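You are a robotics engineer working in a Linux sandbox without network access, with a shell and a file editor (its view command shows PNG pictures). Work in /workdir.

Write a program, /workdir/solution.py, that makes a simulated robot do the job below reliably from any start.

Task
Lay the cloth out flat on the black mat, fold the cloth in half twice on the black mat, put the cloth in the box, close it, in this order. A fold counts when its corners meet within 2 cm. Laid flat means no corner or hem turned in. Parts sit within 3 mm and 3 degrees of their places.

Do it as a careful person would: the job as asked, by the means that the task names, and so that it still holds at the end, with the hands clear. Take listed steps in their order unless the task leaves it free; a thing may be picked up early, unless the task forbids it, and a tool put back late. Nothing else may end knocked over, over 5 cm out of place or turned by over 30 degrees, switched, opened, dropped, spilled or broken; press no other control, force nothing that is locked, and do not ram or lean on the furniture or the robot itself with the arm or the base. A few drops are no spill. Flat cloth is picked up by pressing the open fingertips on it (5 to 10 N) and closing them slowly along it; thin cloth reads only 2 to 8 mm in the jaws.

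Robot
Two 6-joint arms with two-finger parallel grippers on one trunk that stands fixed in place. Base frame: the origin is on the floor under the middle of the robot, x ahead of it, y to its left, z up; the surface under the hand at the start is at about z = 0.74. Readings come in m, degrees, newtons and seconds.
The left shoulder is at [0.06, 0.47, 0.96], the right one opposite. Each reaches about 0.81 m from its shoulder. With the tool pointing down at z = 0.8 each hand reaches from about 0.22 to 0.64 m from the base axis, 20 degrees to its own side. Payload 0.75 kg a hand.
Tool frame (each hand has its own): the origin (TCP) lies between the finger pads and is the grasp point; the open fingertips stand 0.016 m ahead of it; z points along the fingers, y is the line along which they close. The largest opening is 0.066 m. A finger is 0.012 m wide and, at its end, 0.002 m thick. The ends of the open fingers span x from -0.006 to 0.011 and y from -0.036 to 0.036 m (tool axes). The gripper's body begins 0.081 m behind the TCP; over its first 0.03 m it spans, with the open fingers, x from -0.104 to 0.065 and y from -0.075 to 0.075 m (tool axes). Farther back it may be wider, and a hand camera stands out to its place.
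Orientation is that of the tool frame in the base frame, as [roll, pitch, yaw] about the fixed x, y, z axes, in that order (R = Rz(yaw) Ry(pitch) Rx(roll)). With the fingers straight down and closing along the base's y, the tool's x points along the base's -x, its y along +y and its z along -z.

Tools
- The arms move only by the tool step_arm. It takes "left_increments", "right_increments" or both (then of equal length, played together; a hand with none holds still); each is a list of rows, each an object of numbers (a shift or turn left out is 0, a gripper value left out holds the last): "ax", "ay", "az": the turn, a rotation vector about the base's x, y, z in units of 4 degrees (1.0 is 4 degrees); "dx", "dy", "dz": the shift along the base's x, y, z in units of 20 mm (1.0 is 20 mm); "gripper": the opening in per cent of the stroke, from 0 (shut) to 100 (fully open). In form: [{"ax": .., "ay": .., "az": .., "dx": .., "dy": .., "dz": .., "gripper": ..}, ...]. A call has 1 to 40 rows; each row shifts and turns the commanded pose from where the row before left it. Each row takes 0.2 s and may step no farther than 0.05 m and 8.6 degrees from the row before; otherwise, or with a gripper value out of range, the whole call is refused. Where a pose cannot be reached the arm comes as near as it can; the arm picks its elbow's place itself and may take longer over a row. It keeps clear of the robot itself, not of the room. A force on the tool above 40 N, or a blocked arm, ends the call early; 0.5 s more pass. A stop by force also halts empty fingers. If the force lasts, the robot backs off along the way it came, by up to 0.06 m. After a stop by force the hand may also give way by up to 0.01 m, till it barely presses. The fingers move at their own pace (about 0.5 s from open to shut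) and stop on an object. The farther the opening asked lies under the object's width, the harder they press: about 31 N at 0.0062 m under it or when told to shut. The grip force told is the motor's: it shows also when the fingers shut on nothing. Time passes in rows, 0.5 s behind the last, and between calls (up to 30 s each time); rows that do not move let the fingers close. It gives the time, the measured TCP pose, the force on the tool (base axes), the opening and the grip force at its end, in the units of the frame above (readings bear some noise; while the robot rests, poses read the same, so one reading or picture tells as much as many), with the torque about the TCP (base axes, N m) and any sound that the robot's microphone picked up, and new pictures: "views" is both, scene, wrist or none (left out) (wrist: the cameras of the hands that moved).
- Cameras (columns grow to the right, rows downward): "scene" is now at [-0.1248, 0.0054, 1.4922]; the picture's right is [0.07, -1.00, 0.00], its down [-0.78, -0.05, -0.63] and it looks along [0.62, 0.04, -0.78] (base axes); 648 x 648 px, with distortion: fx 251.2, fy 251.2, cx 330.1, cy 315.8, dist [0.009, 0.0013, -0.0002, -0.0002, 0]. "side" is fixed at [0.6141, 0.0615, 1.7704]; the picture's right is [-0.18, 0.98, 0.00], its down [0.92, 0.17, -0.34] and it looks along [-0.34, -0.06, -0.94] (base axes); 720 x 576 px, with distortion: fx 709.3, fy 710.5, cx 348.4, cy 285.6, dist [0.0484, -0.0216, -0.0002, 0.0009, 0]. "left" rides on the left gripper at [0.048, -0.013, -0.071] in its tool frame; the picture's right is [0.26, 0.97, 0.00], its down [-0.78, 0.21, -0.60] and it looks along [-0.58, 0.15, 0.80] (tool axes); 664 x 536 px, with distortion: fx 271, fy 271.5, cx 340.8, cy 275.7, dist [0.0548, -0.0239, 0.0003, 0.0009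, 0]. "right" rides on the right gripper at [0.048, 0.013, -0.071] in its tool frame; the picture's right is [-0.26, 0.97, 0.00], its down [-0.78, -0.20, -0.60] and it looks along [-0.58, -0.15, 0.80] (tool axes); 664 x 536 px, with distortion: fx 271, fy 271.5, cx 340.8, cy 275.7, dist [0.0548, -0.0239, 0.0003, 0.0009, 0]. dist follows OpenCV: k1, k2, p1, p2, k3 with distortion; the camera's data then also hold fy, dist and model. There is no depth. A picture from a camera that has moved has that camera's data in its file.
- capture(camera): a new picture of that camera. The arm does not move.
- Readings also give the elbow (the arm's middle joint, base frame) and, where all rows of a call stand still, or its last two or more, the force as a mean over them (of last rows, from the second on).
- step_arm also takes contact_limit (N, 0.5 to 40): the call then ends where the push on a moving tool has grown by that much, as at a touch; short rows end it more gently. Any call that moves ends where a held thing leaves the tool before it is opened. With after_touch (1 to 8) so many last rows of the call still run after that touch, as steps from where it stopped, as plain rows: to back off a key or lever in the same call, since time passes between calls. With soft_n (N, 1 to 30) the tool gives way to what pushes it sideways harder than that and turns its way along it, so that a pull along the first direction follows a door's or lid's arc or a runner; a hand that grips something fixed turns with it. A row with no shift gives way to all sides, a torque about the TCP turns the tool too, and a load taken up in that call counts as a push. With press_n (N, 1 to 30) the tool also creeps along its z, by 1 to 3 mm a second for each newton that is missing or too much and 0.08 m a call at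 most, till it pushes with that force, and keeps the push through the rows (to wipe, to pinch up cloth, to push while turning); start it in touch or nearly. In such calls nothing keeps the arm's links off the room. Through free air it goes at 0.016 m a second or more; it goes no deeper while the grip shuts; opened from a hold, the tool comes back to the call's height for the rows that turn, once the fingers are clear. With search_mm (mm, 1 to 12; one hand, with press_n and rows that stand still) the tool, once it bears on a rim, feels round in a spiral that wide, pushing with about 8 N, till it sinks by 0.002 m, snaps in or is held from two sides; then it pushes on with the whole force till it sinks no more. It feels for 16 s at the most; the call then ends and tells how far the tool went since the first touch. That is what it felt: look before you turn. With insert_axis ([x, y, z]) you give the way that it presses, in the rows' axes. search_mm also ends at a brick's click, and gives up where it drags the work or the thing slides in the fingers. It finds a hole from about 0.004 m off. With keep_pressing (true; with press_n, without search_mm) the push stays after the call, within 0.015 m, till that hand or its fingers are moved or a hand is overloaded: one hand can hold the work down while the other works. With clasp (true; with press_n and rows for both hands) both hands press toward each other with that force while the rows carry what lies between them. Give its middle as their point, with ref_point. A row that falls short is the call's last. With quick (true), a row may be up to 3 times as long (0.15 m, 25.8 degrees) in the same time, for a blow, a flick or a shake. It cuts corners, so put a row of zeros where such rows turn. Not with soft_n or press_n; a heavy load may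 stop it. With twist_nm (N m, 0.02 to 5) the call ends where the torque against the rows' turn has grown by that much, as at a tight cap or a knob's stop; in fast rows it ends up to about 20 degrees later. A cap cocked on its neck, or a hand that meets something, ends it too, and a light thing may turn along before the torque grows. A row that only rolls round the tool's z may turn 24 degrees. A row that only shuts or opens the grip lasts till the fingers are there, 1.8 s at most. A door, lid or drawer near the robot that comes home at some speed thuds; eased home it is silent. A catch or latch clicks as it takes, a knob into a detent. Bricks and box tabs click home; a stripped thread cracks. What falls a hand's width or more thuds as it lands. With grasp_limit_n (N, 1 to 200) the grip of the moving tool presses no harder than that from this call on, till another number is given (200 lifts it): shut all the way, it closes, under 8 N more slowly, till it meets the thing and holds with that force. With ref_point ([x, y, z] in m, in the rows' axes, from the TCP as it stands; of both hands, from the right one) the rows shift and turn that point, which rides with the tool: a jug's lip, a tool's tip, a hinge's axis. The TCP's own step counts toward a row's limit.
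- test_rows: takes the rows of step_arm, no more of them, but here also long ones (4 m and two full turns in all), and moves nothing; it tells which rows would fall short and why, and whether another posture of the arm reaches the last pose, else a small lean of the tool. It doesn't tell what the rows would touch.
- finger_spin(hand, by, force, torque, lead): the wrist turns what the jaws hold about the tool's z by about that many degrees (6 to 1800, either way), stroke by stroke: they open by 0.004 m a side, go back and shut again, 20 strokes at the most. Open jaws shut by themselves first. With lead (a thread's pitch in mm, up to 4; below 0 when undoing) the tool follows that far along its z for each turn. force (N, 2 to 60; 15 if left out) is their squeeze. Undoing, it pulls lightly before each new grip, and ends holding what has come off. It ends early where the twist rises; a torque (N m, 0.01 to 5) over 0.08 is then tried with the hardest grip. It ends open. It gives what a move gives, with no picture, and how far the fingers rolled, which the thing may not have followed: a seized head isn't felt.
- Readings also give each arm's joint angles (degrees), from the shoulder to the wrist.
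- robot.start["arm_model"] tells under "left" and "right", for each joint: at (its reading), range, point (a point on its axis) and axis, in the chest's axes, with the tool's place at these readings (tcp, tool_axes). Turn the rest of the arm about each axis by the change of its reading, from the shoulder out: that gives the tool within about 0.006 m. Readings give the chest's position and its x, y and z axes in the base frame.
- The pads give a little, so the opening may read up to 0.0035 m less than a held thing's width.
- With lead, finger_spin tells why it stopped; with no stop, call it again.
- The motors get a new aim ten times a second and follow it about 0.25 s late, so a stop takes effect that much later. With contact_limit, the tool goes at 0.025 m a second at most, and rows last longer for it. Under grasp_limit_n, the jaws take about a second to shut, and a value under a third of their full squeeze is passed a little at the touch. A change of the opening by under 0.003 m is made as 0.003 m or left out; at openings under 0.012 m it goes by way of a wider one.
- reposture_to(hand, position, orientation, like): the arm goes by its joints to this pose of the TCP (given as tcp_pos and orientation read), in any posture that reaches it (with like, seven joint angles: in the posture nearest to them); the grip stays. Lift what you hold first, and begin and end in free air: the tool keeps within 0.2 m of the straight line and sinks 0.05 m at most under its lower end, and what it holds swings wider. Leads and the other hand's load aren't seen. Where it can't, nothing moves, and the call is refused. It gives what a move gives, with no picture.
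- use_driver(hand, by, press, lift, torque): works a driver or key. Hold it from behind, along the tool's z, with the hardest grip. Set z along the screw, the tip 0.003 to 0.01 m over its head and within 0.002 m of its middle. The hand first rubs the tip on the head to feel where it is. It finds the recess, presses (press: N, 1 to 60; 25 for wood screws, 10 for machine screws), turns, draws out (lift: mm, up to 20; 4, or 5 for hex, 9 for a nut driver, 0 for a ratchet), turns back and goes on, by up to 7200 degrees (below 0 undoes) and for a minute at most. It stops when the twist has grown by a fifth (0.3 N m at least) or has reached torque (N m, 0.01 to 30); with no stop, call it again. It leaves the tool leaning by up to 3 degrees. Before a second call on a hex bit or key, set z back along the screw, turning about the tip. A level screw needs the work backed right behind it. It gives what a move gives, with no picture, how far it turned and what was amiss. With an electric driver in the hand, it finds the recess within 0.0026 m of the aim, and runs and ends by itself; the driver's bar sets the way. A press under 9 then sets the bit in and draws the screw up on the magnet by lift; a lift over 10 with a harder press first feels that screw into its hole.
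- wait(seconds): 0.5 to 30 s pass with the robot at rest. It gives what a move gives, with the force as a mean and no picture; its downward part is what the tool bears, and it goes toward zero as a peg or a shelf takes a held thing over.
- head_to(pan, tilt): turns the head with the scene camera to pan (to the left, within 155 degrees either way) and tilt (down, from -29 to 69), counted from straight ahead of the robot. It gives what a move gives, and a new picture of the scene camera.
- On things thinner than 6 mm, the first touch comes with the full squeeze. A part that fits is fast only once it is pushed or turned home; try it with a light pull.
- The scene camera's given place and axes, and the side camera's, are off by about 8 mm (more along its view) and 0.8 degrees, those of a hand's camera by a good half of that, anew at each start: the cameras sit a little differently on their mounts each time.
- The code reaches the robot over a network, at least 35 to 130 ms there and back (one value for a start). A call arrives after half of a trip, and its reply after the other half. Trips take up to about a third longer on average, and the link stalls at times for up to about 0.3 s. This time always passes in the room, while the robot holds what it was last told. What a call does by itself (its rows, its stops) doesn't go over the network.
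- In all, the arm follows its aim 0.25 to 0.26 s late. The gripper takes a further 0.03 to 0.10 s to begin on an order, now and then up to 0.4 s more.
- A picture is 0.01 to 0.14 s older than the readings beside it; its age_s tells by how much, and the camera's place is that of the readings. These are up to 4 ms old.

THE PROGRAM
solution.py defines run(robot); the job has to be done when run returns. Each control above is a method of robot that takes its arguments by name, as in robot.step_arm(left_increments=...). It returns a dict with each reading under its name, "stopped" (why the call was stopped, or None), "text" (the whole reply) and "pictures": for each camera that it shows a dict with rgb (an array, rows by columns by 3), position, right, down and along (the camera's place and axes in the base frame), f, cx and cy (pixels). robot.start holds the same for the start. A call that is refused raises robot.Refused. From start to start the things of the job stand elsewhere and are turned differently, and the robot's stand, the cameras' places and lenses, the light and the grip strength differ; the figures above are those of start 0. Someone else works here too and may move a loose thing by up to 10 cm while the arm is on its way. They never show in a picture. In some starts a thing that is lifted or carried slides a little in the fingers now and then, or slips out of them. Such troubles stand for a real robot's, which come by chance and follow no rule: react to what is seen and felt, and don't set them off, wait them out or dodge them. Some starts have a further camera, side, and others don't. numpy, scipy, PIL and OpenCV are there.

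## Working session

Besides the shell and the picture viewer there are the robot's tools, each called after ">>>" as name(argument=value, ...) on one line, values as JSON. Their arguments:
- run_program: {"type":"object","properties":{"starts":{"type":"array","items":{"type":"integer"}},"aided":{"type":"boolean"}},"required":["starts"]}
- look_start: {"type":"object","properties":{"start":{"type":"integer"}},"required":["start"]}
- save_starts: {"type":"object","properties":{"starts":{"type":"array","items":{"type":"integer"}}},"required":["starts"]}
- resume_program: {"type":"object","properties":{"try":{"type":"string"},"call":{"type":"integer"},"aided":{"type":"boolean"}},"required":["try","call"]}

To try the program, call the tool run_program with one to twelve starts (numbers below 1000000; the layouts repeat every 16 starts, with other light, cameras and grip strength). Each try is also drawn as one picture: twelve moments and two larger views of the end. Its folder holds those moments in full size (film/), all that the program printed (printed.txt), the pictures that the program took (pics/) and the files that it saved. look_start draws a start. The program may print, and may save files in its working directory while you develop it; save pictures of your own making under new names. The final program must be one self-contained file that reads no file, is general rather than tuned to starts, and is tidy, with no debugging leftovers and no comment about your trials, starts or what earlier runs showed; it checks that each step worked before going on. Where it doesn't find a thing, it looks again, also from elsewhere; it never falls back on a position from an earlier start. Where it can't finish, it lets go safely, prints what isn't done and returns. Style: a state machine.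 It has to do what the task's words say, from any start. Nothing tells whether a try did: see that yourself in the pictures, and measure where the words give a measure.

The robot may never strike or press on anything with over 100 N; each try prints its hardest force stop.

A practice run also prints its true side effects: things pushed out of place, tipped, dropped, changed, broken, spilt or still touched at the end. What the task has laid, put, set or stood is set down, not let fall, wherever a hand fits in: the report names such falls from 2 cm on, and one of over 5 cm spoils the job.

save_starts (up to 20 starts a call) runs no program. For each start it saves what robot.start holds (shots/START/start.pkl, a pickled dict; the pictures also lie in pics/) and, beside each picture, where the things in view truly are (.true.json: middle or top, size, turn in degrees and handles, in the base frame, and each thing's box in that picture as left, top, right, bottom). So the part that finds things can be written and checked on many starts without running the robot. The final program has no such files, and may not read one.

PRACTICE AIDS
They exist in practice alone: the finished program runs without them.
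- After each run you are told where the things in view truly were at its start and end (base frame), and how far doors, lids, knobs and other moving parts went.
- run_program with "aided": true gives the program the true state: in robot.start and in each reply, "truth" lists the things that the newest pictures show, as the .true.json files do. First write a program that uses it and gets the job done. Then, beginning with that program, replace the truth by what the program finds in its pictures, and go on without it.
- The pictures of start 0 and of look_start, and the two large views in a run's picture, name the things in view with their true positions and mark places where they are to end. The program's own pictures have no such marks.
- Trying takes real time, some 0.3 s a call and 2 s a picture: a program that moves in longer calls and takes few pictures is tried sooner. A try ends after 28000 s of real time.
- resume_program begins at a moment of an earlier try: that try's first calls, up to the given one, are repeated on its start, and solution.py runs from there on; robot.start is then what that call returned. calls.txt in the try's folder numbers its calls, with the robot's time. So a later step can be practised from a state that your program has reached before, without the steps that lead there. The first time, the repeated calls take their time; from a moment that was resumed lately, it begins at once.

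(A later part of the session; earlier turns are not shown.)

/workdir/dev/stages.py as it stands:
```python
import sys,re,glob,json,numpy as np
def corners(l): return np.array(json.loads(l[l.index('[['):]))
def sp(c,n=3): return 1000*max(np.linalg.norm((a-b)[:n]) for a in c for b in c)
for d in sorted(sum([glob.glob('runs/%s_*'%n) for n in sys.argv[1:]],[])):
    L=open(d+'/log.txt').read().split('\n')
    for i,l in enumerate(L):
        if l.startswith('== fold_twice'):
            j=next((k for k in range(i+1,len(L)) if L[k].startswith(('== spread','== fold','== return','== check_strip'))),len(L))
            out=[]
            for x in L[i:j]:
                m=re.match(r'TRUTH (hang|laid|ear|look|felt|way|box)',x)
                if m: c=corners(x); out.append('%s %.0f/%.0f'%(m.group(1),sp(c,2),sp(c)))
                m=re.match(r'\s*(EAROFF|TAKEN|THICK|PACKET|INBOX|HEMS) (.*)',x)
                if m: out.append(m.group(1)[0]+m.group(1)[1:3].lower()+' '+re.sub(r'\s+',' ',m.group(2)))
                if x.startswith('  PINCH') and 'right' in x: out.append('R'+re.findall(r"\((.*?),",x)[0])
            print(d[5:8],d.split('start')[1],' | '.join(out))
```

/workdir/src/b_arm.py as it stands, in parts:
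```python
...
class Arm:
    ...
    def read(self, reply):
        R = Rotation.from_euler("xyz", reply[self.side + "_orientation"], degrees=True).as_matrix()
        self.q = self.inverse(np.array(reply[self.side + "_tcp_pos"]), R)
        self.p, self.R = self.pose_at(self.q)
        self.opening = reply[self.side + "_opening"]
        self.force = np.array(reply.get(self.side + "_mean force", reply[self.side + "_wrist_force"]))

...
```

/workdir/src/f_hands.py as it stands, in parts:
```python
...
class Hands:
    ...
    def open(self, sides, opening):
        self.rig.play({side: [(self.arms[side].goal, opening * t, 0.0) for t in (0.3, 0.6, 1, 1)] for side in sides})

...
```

>>> run_program(starts=[128,129,130,131,132,133,134,135,136,137,138,139], aided=true)

```text
start 128: the program ran to its end; ended at 611 s after 364 calls; force stops 0; side effects: none; picture: runs/098_start128/film.png
truly, at the start (base frame, m): cloth middle [0.454, 0.008, 0.764], its own corners [[0.368, 0.081, 0.741], [0.45, -0.004, 0.741], [0.454, -0.095, 0.751], [0.493, 0.087, 0.741]], 21% lying open; box top [0.416, 0.294, 0.744], turned -4.0 degrees; cloth box middle [0.416, 0.294, 0.77], turned -4.0 degrees; box lid middle [0.383, -0.254, 0.759], turned 94.0 degrees
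truly, at the end (base frame, m): cloth middle [0.412, -0.004, 0.742], its own corners [[0.256, 0.147, 0.741], [0.561, 0.153, 0.748], [0.568, -0.152, 0.741], [0.258, -0.157, 0.749]], 99% lying open; black mat top [0.483, 0.03, 0.74], turned -90.0 degrees; box top [0.418, 0.391, 0.744], turned -41.0 degrees; cloth box middle [0.418, 0.391, 0.77], turned -41.0 degrees; box lid middle [0.359, -0.467, 0.759], turned 89.0 degrees; swabs carton middle [0.723, 0.483, 0.845], turned -92.0 degrees; polish carton middle [0.723, 0.477, 0.775], turned -90.0 degrees
  372 s  unevenness: 1.17, good
  418 s  first fold, mm: 32.8, to be done again

start 129: the program ran to its end; ended at 601 s after 395 calls; force stops 0; side effects: none; picture: runs/098_start129/film.png
truly, at the start (base frame, m): cloth middle [0.428, 0.006, 0.763], its own corners [[0.342, 0.072, 0.741], [0.4, -0.017, 0.741], [0.429, -0.097, 0.741], [0.507, 0.082, 0.741]], 20% lying open; black mat top [0.483, 0.03, 0.74], turned -90.0 degrees; box top [0.466, 0.338, 0.744], turned 126.0 degrees; cloth box middle [0.466, 0.338, 0.77], turned 126.0 degrees; box lid middle [0.364, -0.271, 0.759], turned 175.0 degrees
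truly, at the end (base frame, m): cloth middle [0.384, -0.043, 0.744], its own corners [[0.315, 0.096, 0.743], [0.292, -0.162, 0.744], [0.306, -0.185, 0.746], [0.318, 0.089, 0.744]], 47% lying open; black mat top [0.483, 0.03, 0.74], turned -90.0 degrees; box top [0.423, 0.395, 0.744], turned 136.0 degrees; cloth box middle [0.423, 0.395, 0.77], turned 136.0 degrees; box lid middle [0.368, -0.467, 0.759], turned -180.0 degrees
  367 s  unevenness: 1.78, to be done again
  477 s  unevenness: 1.33, good
  522 s  first fold, mm: 0, good
  601 s  second fold, mm: inf, to be done again

start 130: the program ran to its end; ended at 579 s after 350 calls; force stops 0; side effects: none; picture: runs/098_start130/film.png
truly, at the start (base frame, m): cloth middle [0.479, -0.072, 0.762], its own corners [[0.406, 0.023, 0.741], [0.457, -0.075, 0.741], [0.454, -0.16, 0.751], [0.57, -0.007, 0.741]], 27% lying open; black mat top [0.483, -0.02, 0.74], turned -90.0 degrees; box top [0.41, 0.277, 0.744], turned -42.0 degrees; cloth box middle [0.41, 0.277, 0.77], turned -42.0 degrees; box lid middle [0.352, -0.35, 0.759], turned -7.0 degrees
truly, at the end (base frame, m): cloth middle [0.379, 0.009, 0.745], its own corners [[0.462, 0.067, 0.759], [0.424, 0.094, 0.751], [0.467, 0.073, 0.741], [0.466, 0.065, 0.743]], 28% lying open; black mat top [0.483, -0.02, 0.74], turned -90.0 degrees; box top [0.417, 0.396, 0.744], turned -42.0 degrees; cloth box middle [0.417, 0.396, 0.77], turned -42.0 degrees; box lid middle [0.36, -0.471, 0.759], turned 0.0 degrees
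  401 s  unevenness: 0.523, good
  446 s  first fold, mm: 4.8, good
  579 s  second fold, mm: 79.8, to be done again

start 131: the program ran to its end; ended at 431 s after 286 calls; force stops 0; side effects: none; picture: runs/098_start131/film.png
truly, at the start (base frame, m): cloth middle [0.488, -0.063, 0.765], its own corners [[0.409, 0.015, 0.741], [0.475, -0.07, 0.741], [0.469, -0.171, 0.741], [0.588, 0.008, 0.741]], 22% lying open; black mat top [0.533, -0.02, 0.74], turned -90.0 degrees; box top [0.421, 0.308, 0.744], turned -88.0 degrees; cloth box middle [0.421, 0.308, 0.77], turned -88.0 degrees; box lid middle [0.482, -0.359, 0.759], turned -97.0 degrees
truly, at the end (base frame, m): cloth middle [0.399, -0.029, 0.749], its own corners [[0.474, 0.032, 0.744], [0.439, 0.071, 0.75], [0.505, -0.018, 0.742], [0.504, -0.074, 0.741]], 31% lying open; black mat top [0.533, -0.02, 0.74], turned -90.0 degrees; box top [0.421, 0.384, 0.744], turned -48.0 degrees; cloth box middle [0.421, 0.384, 0.77], turned -48.0 degrees; box lid middle [0.354, -0.47, 0.759], turned -90.0 degrees
  268 s  unevenness: 1.17, good
  312 s  first fold, mm: 4.39, good
  430 s  second fold, mm: 92.2, to be done again

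start 132: the program ran to its end; ended at 599 s after 376 calls; force stops 0; side effects: none; picture: runs/098_start132/film.png
truly, at the start (base frame, m): cloth middle [0.455, -0.025, 0.768], its own corners [[0.396, 0.062, 0.741], [0.44, -0.027, 0.741], [0.417, -0.122, 0.741], [0.533, 0.056, 0.75]], 18% lying open; black mat top [0.483, 0.03, 0.74], turned -90.0 degrees; box top [0.463, 0.39, 0.744], turned -78.0 degrees; cloth box middle [0.463, 0.39, 0.77], turned -78.0 degrees; box lid middle [0.455, -0.331, 0.759], turned 24.0 degrees
truly, at the end (base frame, m): cloth middle [0.439, 0.395, 0.752], its own corners [[0.418, 0.299, 0.745], [0.421, 0.304, 0.748], [0.482, 0.302, 0.768], [0.469, 0.289, 0.756]], 28% lying open; black mat top [0.483, 0.03, 0.74], turned -90.0 degrees; box top [0.427, 0.393, 0.744], turned -46.0 degrees; cloth box middle [0.427, 0.393, 0.77], turned -46.0 degrees; box lid middle [0.359, -0.469, 0.759], turned -1.0 degrees; swabs carton middle [0.723, 0.483, 0.845], turned -92.0 degrees
  371 s  unevenness: 0.711, good
  418 s  first fold, mm: 10.1, good
  540 s  second fold, mm: 19.4, good
  540 s  layers short of the corner: 0, good
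  599 s  fold in the box, mm: 164, to be done again

start 133: the program ran to its end; ended at 640 s after 399 calls; force stops 0; side effects: none; picture: runs/098_start133/film.png
truly, at the start (base frame, m): cloth middle [0.526, 0.017, 0.761], its own corners [[0.444, 0.099, 0.741], [0.504, -0.003, 0.741], [0.536, -0.06, 0.77], [0.565, 0.101, 0.741]], 25% lying open; black mat top [0.533, 0.03, 0.74], turned -90.0 degrees; box top [0.509, 0.263, 0.744], turned 47.0 degrees; cloth box middle [0.509, 0.263, 0.77], turned 47.0 degrees; box lid middle [0.595, -0.219, 0.759], turned -91.0 degrees; head body middle [0.447, -1.04, 0.776], turned -90.0 degrees; kitting board middle [0.483, -1.08, 0.752], turned -90.0 degrees
truly, at the end (base frame, m): cloth middle [0.407, 0.405, 0.749], its own corners [[0.383, 0.303, 0.748], [0.397, 0.329, 0.751], [0.418, 0.297, 0.751], [0.401, 0.294, 0.745]], 28% lying open; black mat top [0.533, 0.03, 0.74], turned -90.0 degrees; box top [0.41, 0.394, 0.744], turned 46.0 degrees; cloth box middle [0.41, 0.394, 0.77], turned 46.0 degrees; box lid middle [0.353, -0.467, 0.759], turned -90.0 degrees
  417 s  unevenness: 1.54, good
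  463 s  first fold, mm: 3.79, good
  584 s  second fold, mm: 6.14, good
  584 s  layers short of the corner: 0, good
  640 s  fold in the box, mm: 62.5, to be done again

start 134: the program ran to its end; ended at 783 s after 456 calls; force stops 0; side effects: none; picture: runs/098_start134/film.png
truly, at the start (base frame, m): cloth middle [0.406, -0.037, 0.765], its own corners [[0.328, 0.036, 0.741], [0.4, -0.056, 0.741], [0.419, -0.142, 0.741], [0.401, 0.059, 0.749]], 19% lying open; black mat top [0.533, -0.02, 0.74], turned -90.0 degrees; box top [0.395, 0.281, 0.744], turned 45.0 degrees; cloth box middle [0.395, 0.281, 0.77], turned 45.0 degrees; box lid middle [0.475, -0.324, 0.759], turned -82.0 degrees
truly, at the end (base frame, m): cloth middle [0.413, 0.408, 0.749], its own corners [[0.418, 0.322, 0.761], [0.391, 0.321, 0.762], [0.412, 0.295, 0.755], [0.42, 0.3, 0.745]], 27% lying open; black mat top [0.533, -0.02, 0.74], turned -90.0 degrees; box top [0.423, 0.388, 0.744], turned 46.0 degrees; cloth box middle [0.423, 0.388, 0.77], turned 46.0 degrees; box lid middle [0.356, -0.473, 0.759], turned -91.0 degrees; swabs carton middle [0.773, 0.433, 0.845], turned -92.0 degrees
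  541 s  unevenness: 0.604, good
  587 s  first fold, mm: 3, good
  725 s  second fold, mm: 9.93, good
  725 s  layers short of the corner: 0, good
  783 s  fold in the box, mm: 38.3, to be done again

start 135: the program ran to its end; ended at 601 s after 370 calls; force stops 0; side effects: none; picture: runs/098_start135/film.png
truly, at the start (base frame, m): cloth middle [0.44, -0.002, 0.765], its own corners [[0.339, 0.046, 0.741], [0.424, -0.017, 0.741], [0.452, -0.079, 0.758], [0.436, 0.087, 0.741]], 22% lying open; black mat top [0.483, -0.02, 0.74], turned -90.0 degrees; box top [0.452, 0.231, 0.744], turned 157.0 degrees; cloth box middle [0.452, 0.231, 0.77], turned 157.0 degrees; box lid middle [0.443, -0.403, 0.759], turned -180.0 degrees
truly, at the end (base frame, m): cloth middle [0.426, 0.399, 0.748], its own corners [[0.45, 0.3, 0.745], [0.432, 0.291, 0.745], [0.437, 0.292, 0.752], [0.443, 0.309, 0.75]], 27% lying open; black mat top [0.483, -0.02, 0.74], turned -90.0 degrees; box top [0.421, 0.388, 0.744], turned 140.0 degrees; cloth box middle [0.421, 0.388, 0.77], turned 140.0 degrees; box lid middle [0.362, -0.47, 0.759], turned 179.0 degrees; swabs carton middle [0.723, 0.433, 0.845], turned -92.0 degrees
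  372 s  unevenness: 1.5, good
  416 s  first fold, mm: 9.03, good
  543 s  second fold, mm: 3.03, good
  543 s  layers short of the corner: 0, good
  601 s  fold in the box, mm: 27.5, to be done again

start 136: the program ran to its end; ended at 513 s after 338 calls; force stops 0; side effects: none; picture: runs/098_start136/film.png
truly, at the start (base frame, m): cloth middle [0.515, 0.004, 0.765], its own corners [[0.417, 0.065, 0.741], [0.496, -0.016, 0.741], [0.524, -0.073, 0.741], [0.528, 0.066, 0.741]], 20% lying open; black mat top [0.533, -0.02, 0.74], turned -90.0 degrees; box top [0.467, 0.376, 0.744], turned -169.0 degrees; cloth box middle [0.467, 0.376, 0.77], turned -169.0 degrees; box lid middle [0.484, -0.312, 0.759], turned 31.0 degrees
truly, at the end (base frame, m): cloth middle [0.395, -0.05, 0.744], its own corners [[0.32, 0.099, 0.741], [0.325, 0.103, 0.741], [0.306, -0.189, 0.741], [0.336, -0.202, 0.743]], 50% lying open; black mat top [0.533, -0.02, 0.74], turned -90.0 degrees; box top [0.43, 0.392, 0.744], turned -135.0 degrees; cloth box middle [0.43, 0.392, 0.77], turned -135.0 degrees; box lid middle [0.376, -0.468, 0.759], turned 2.0 degrees
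  375 s  unevenness: 1.2, good
  436 s  first fold, mm: 21.4, good
  512 s  second fold, mm: inf, to be done again

start 137: the program ran to its end; ended at 686 s after 447 calls; force stops 0; side effects: none; picture: runs/098_start137/film.png
truly, at the start (base frame, m): cloth middle [0.506, -0.022, 0.766], its own corners [[0.406, 0.018, 0.741], [0.491, -0.04, 0.741], [0.524, -0.122, 0.742], [0.525, 0.037, 0.741]], 20% lying open; box top [0.535, 0.232, 0.744], turned -21.0 degrees; cloth box middle [0.535, 0.232, 0.77], turned -21.0 degrees; box lid middle [0.549, -0.302, 0.759], turned 18.0 degrees
truly, at the end (base frame, m): cloth middle [0.421, 0.41, 0.748], its own corners [[0.424, 0.302, 0.749], [0.425, 0.309, 0.751], [0.436, 0.306, 0.748], [0.425, 0.304, 0.746]], 27% lying open; black mat top [0.583, -0.02, 0.74], turned -90.0 degrees; box top [0.421, 0.391, 0.744], turned -42.0 degrees; cloth box middle [0.421, 0.391, 0.77], turned -42.0 degrees; box lid middle [0.364, -0.467, 0.759], turned 0.0 degrees
  447 s  unevenness: 0.668, good
  492 s  first fold, mm: 5.42, good
  630 s  second fold, mm: 8.08, good
  630 s  layers short of the corner: 0, good
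  686 s  fold in the box, mm: 17.7, good

start 138: the program ran to its end; ended at 513 s after 325 calls; force stops 0; side effects: none; picture: runs/098_start138/film.png
truly, at the start (base frame, m): cloth middle [0.473, 0.01, 0.764], its own corners [[0.381, 0.072, 0.741], [0.45, 0.002, 0.741], [0.474, -0.088, 0.741], [0.546, 0.041, 0.741]], 19% lying open; black mat top [0.583, 0.03, 0.74], turned -90.0 degrees; box top [0.569, 0.252, 0.744], turned 179.0 degrees; cloth box middle [0.569, 0.252, 0.77], turned 179.0 degrees; box lid middle [0.537, -0.27, 0.759], turned 130.0 degrees
truly, at the end (base frame, m): cloth middle [0.384, -0.051, 0.744], its own corners [[0.314, 0.087, 0.753], [0.302, -0.185, 0.743], [0.297, -0.185, 0.741], [0.332, 0.071, 0.748]], 48% lying open; black mat top [0.583, 0.03, 0.74], turned -90.0 degrees; box top [0.423, 0.39, 0.744], turned 139.0 degrees; cloth box middle [0.423, 0.39, 0.77], turned 139.0 degrees; box lid middle [0.358, -0.457, 0.759], turned 90.0 degrees
  386 s  unevenness: 1.47, good
  432 s  first fold, mm: 6, good
  512 s  second fold, mm: inf, to be done again

start 139: the program ran to its end; ended at 721 s after 446 calls; force stops 0; side effects: none; picture: runs/098_start139/film.png
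truly, at the start (base frame, m): cloth middle [0.476, -0.015, 0.764], its own corners [[0.372, 0.032, 0.741], [0.456, -0.036, 0.741], [0.482, -0.082, 0.741], [0.505, 0.093, 0.741]], 23% lying open; black mat top [0.483, -0.02, 0.74], turned -90.0 degrees; box top [0.379, 0.293, 0.744], turned 126.0 degrees; cloth box middle [0.379, 0.293, 0.77], turned 126.0 degrees; box lid middle [0.376, -0.417, 0.759], turned 22.0 degrees
truly, at the end (base frame, m): cloth middle [0.428, 0.403, 0.753], its own corners [[0.448, 0.304, 0.745], [0.433, 0.295, 0.745], [0.425, 0.297, 0.754], [0.437, 0.313, 0.752]], 24% lying open; black mat top [0.483, -0.02, 0.74], turned -90.0 degrees; box top [0.413, 0.388, 0.744], turned 135.0 degrees; cloth box middle [0.413, 0.388, 0.77], turned 135.0 degrees; box lid middle [0.35, -0.47, 0.759], turned -1.0 degrees; swabs carton middle [0.723, 0.433, 0.845], turned -92.0 degrees
  510 s  unevenness: 0.849, good
  550 s  first fold, mm: 0.707, good
  665 s  second fold, mm: 14.3, good
  665 s  layers short of the corner: 0, good
  720 s  fold in the box, mm: 43.3, to be done again
```

```bash
cd /workdir; grep -H VARIANT runs/098*/log.txt | sed 's/runs.098_start//; s/.log.txt:VARIANT//' | tr '\n' ';'; echo; python3 dev/stages.py 098; python3 dev/hems.py 098; python3 dev/laid.py 098; python3 dev/stowd.py 098; python3 dev/way.py 098; python3 dev/arch.py back 098; cp view/m.png view/a.png; python3 dev/arch.py shed 098; cp view/m.png view/b.png;  python3 dev/arch.py crest 098; python3 -c "
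import cv2,numpy as np
cv2.imwrite('view/m.png',np.vstack([cv2.imread('view/%s.png'%k) for k in 'abm']))"
```

```text
128 7 1;129 5 1;130 2 0;131 8 0;132 4 0;133 1 1;134 3 1;135 0 0;136 6 0;137 10 0;138 9 1;139 11 1;
098 129 Hem 0.0 | look 281/281 | Pac inf
098 130 Hem 0.0039 | R0.0 | R0.0013 | hang 44/51 | laid 46/48 | ear 52/52 | look 51/52 | Pac 80
098 131 Hem 0.0018 | R0.0018 | hang 116/127 | laid 160/160 | ear 158/158 | look 159/159 | Pac 92
098 132 Hem 0.0038 | R0.0019 | hang 35/35 | laid 8/8 | ear 15/16 | look 14/16 | Pac 19 | Ear [-2. 13.] | Tak 0.0024 166 -9 -141 | way 28/28 | way 64/68 | box 64/68 | Inb 164
098 133 Hem 0.0041 | R0.002 | hang 22/23 | laid 14/14 | ear 13/14 | look 13/13 | Pac 6 | Ear [ 1. 12.] | Tak 0.0014 170 -5 -154 | way 22/24 | way 39/39 | box 38/38 | Inb 63
098 134 Hem 0.0045 | R0.0022 | hang 37/40 | laid 20/26 | ear 20/26 | look 19/26 | Pac 10 | Ear [-2. 26.] | Tak 0.007 168 -6 -153 | way 34/38 | way 36/40 | box 36/40 | Inb 38
098 135 Hem 0.0061 | R0.0023 | hang 27/28 | laid 18/18 | ear 17/17 | look 17/17 | Pac 3 | Ear [ 2. 20.] | Tak 0.003 173 -2 -149 | way 22/22 | way 21/22 | box 21/22 | Inb 27
098 136 Hem 0.0 | look 305/305 | Pac inf
098 137 Hem 0.0043 | R0.0023 | hang 12/14 | laid 9/9 | ear 8/8 | look 7/8 | Pac 8 | Ear [-6. 23.] | Tak 0.0035 166 -9 -149 | way 8/8 | way 13/13 | box 13/13 | Inb 18
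098 138 Hem 0.0 | look 273/273 | Pac inf
098 139 Hem 0.0034 | R0.0017 | hang 47/58 | laid 34/35 | ear 33/34 | look 33/34 | Pac 14 | Ear [ 2. 16.] | Tak 0.0034 172 -4 -157 | way 30/31 | way 24/25 | box 24/26 | Inb 43
098 129 L0.35 S29 first L  14  20 R  22  37 dx   1  -1 C10.3 H0.0 held L  14  11 R  22  37 dx   3 -16
098 130 L0.23 S22 first L  15  15 R  19  19 dx   2  -5 C10.1 H39 held L  20  22 R  35  20 dx  -1   0 hz  23  33  59  22 y  -8  -7  19   6 => 46
098 131 L0.30 S21 first L  19  20 R  27  35 dx   1 -10 C10.1 H18 held L  19  17 R  31  34 dx   2  -8 hz   7  21  52   1 y -112 -47 -10 -95 => 160
098 132 L-0.07 S27 first L  18  21 R  15  17 dx   3   2 C9.1 H38 held L  23  23 R  14  10 dx   4   5 hz  29  36  32  33 y  -9  -7 -10  -2 => 8
098 133 L0.54 S2 first L  22  24 R  13  17 dx   7   1 C8.9 H41 held L  22  22 R  16  17 dx   8   1 hz  27  37  25  33 y  -4 -19  -9  -7 => 14
098 134 L-0.06 S22 first L  15  19 R  19  20 dx  -2   8 C10.2 H45 held L  21  23 R  19  14 dx   0   7 hz  34  49  30  35 y -33 -26 -12 -16 => 20
098 135 L0.47 S23 first L  18  15 R  20  24 dx  -5  -4 C4.7 H61 held L  18  17 R  20  21 dx  -6  -3 hz  48  31  35  40 y -17  -8 -21 -11 => 18
098 136 L0.02 S0.0 first L   8   4 R  11  10 dx  -2  -3 C9.8 H0.0 held L   6   4 R  10  10 dx  -3  -3
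098 137 L0.84 S21 first L  17  22 R  25  26 dx   6   3 C7.6 H43 held L  19  16 R  25  20 dx   5   3 hz  37  44  36  37 y   7  -1   4   1 => 9
098 138 L0.37 S2 first L  14  18 R  27  21 dx   1   7 C10.5 H0.0 held L  13  16 R  27  20 dx   2   7
098 139 L0.08 S25 first L  27  23 R  17  18 dx  -7   3 C8.7 H34 held L  57  29 R  15  15 dx  -6   4 hz  66  28  32  32 y  -8  -5 -17 -18 => 34
098 130 strip   0   1   1  -7 | gath  20  22  35  20 | hz  23  33  59  22 | X  11   7 -31  12 | Y -10  -8  19  -2 | Z   3  19  11   1 => 51
098 131 strip  -3   5  -1 -11 | gath  19  17  31  34 | hz   7  21  52   1 | X  23  -7 -42  24 | Y -77  29  68 -21 | Z   1   4  10   2 => 159
098 132 strip  -9  -3 -13  -4 | gath  23  23  14  10 | hz  29  36  32  33 | X   1  -4   3  -1 | Y  -5  -4   1   8 | Z   8   8   1   1 => 14
098 133 strip  -3  -7  -5  -2 | gath  22  22  16  17 | hz  27  37  25  33 | X   2   1   4  -6 | Y   3  -3  -4   4 | Z   4   8   1   5 => 13
098 134 strip  -2   0  -3   8 | gath  21  23  19  14 | hz  34  49  30  35 | X   3  -8   3   1 | Y -12  -1   7   7 | Z  18  18  10   1 => 19
098 135 strip   0  16 -10  -5 | gath  18  17  20  21 | hz  48  31  35  40 | X  -6   8   7  -8 | Y  -1   4  -5   3 | Z   6   6   1   1 => 17
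098 137 strip   0  -8  -2  -5 | gath  19  16  25  20 | hz  37  44  36  37 | X   3  -1   2  -3 | Y   3  -3  -1   1 | Z   3   6   2   1 => 7
098 139 strip   3   5  -2   0 | gath  57  29  15  15 | hz  66  28  32  32 | X -23   7  10   6 | Y  -1   1   4  -3 | Z   8  17   1   1 => 33
median [ 2.  1.  3. -1. -1. -3.  1.  3.] mean [-1.  1. -0.  0. -3. -2.  3.  3.] sd [10.  6. 13.  7.  6.  3.  8.  4.]
098 132   5   3  -3  -5 /  7  -2  -5   0 |  -5   6   0  -1 / 15   6 -13  -9 |  -4  10  -1  -6 / 34  21 -30 -27 ['6', '-141'] [0.448 0.298]
098 133  -2  -0   3  -2 /  7  -5   1  -3 |   7   5   1 -13 /  8  -6  -8   6 |   9  12   3 -23 / 18   1 -17  -3 ['6', '-154'] [0.4   0.306]
098 134   6   7  -6  -6 /  4   2 -11   5 |  12  13 -16 -10 /  6   3 -12   3 |  10  15 -12 -13 / 10   2 -19   8 ['6', '-153'] [0.41 0.31]
098 135  -4   1   8  -5 /  8  -8  -3   4 |  -2  -0   7  -5 / 12 -10  -6   4 |  -2   7   6 -11 / 10  -9  -4   3 ['6', '-149'] [0.44  0.298]
098 137  -2   1   4  -3 /  3  -2   0  -1 |  -1   0   4  -3 /  5  -2  -1  -1 |  -1   1   3  -4 /  9  -3  -4  -3 ['6', '-149'] [0.428 0.305]
098 139   2  10   5 -17 / -7  -4  -4  15 |   4   6   6 -16 / -0  -6  -7  14 |  -2   7   5 -11 / 12  -3 -11   1 ['6', '-157'] [0.436 0.302]
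[[  0.   2.   4.  -5.   5.  -3.  -4.   2.]
 [  2.   5.   3.  -7.   7.  -4.  -8.   3.]
 [ -1.   8.   3. -11.  11.  -1. -14.  -1.]]
[ 2.  1. -0.  0.  3. -0. -3. -1.] [ 0.  3. -0. -4.  7.  3. -5. -5.]
098 | 132 | [0.47  0.064] | tail [0.436 0.049] tip [0.43  0.216 0.84 ] hd 92 | tail [0.448 0.298] tip [0.413 0.478 0.766] hd 101 | None
098 | 133 | [0.455 0.071] | tail [0.37  0.075] tip [0.427 0.221 0.84 ] hd 69 | tail [0.4   0.305] tip [0.408 0.475 0.766] hd 87 | None
098 | 134 | [0.462 0.059] | tail [0.385 0.075] tip [0.426 0.218 0.841] hd 74 | tail [0.409 0.31 ] tip [0.408 0.474 0.767] hd 90 | None
098 | 135 | [0.452 0.069] | tail [0.396 0.064] tip [0.429 0.224 0.841] hd 78 | tail [0.441 0.298] tip [0.407 0.47  0.765] hd 101 | None
098 | 137 | [0.459 0.069] | tail [0.391 0.078] tip [0.429 0.221 0.838] hd 75 | tail [0.427 0.304] tip [0.409 0.471 0.766] hd 96 | None
098 | 139 | [0.451 0.07 ] | tail [0.396 0.071] tip [0.422 0.225 0.839] hd 80 | tail [0.436 0.303] tip [0.407 0.469 0.767] hd 100 | None
```

View /workdir/view/m.png

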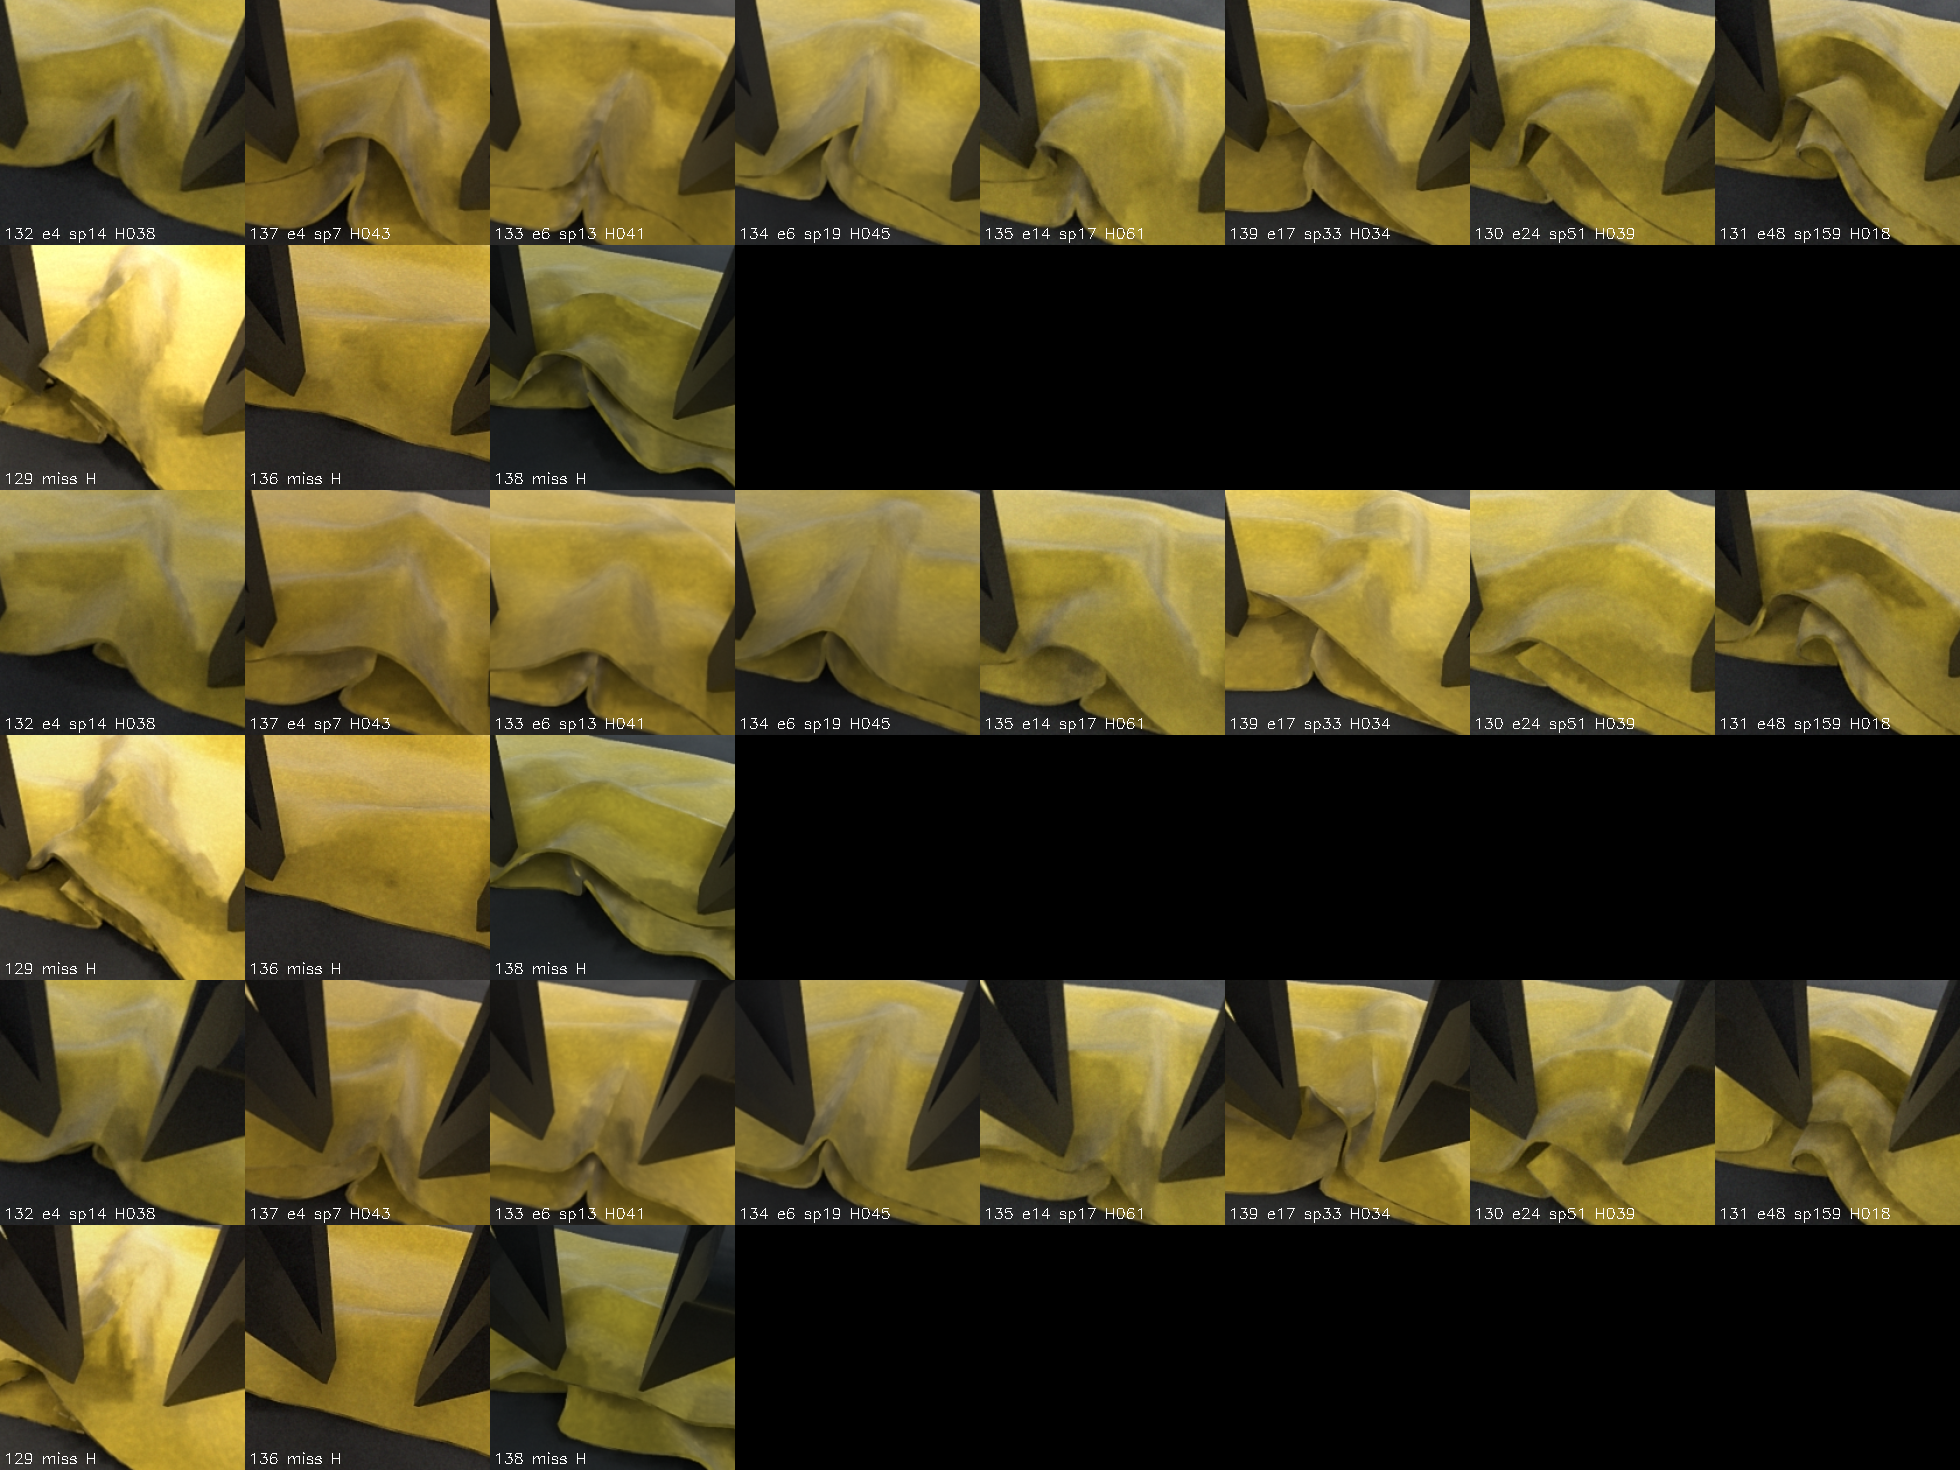

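```bash
cd /workdir; python3 - <<'P'
import glob,cv2,numpy as np
cols=[]
for n in (117,129,130,131,138,139,136,137):
    d=glob.glob('/workdir/runs/09[78]_start%d'%n)[0]
    T=open(d+'/shots.txt').read().split('\n'); f=T.index('first'); col=[]
    for k in (f-1,f,f+1,f+2):
        im=cv2.resize(cv2.imread(d+'/shot%02d.png'%(k+1))[40:520,60:540],(245,245),interpolation=cv2.INTER_AREA); cv2.putText(im,'%d %s'%(n,T[k]),(3,238),0,0.5,(255,255,255),1); col.append(im)
    cols.append(np.vstack(col))
cv2.imwrite('/workdir/view/m.png',np.hstack(cols))
P
for n in 129 130 131 138 139 136; do echo == $n; sed -n '/== fold_twice/,/HEMS/p' runs/098_start$n/log.txt | grep -E "FEEL|LAYERS|SHUT|STOP" | cut -c1-70 | tail -n +3; done
```

```text
== 129
  FEEL [ 1.4 -0.8] 4.83 [ 2.  -1.4 13.2] roll -0.76
  FEEL [-0.3 -0. ] 3.65 [ 4.8 -2.4 13. ] roll -0.44
  LAYERS 1
  SHUT 0.0029
  FEEL [-0.3  2. ] 4.88 [  8.2 -13.9  11.3] roll -0.36
== 130
  FEEL [-1.1 -1.1] 4.26 [ 6.2 -8.1 11.1] roll -0.50
  FEEL [ 0.2 -1.3] 3.16 [1.3 3.  9.4] roll -0.29
  LAYERS 1
   STOP t=486 stopped in row 2 (left hand): the held thing left the to
  SHUT 0.0022
  FEEL [-0.3  0.4] 4.14 [ 2.7 -5.2 13.3] roll -0.37
== 131
  FEEL [ 0.8 -0.9] 3.75 [ 4.  -7.4 14. ] roll -0.51
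  FEEL [ 1.9 -2.8] 2.8 [-1.7  8.8  8.8] roll -0.51
  LAYERS 1
   STOP t=350 stopped in row 2 (left hand): the held thing left the to
  SHUT 0.0021
  FEEL [ 0.8 -1.6] 3.7 [ 2.  -2.2  9.1] roll -0.50
== 138
  FEEL [-0.7  0.9] 3.25 [ 2.9 -2.4 11.8] roll -0.27
  FEEL [-1.2 -0.4] 3.1 [-1.7  6.1  4.9] roll -0.79
  LAYERS 1
  SHUT 0.002
  FEEL [ 0.2 -0.5] 3.29 [  4.6 -10.5  13. ] roll -0.79
== 139
  FEEL [-1.1 -1.4] 3.66 [ 6.4 -9.6 11.4] roll -0.57
  FEEL [-0.5 -0.5] 2.65 [ 4.3 -4.9 11.7] roll -0.33
  LAYERS 1
   STOP t=590 stopped in row 3 (left hand): the held thing left the to
  SHUT 0.0025
  FEEL [ 0.6 -2.5] 3.25 [ 1.5 -1.6 12.2] roll -0.89
== 136
  FEEL [-1.2  0.6] 3.83 [  4.5 -12.2  11.1] roll 0.11
  FEEL [ 0.3 -0.7] 2.02 [ 0.9 -1.   9.1] roll -0.21
  LAYERS 0
  SHUT 0.0
  FEEL [-0.8  1. ] 4.09 [ 5.2 -6.4 10. ] roll -0.36
```

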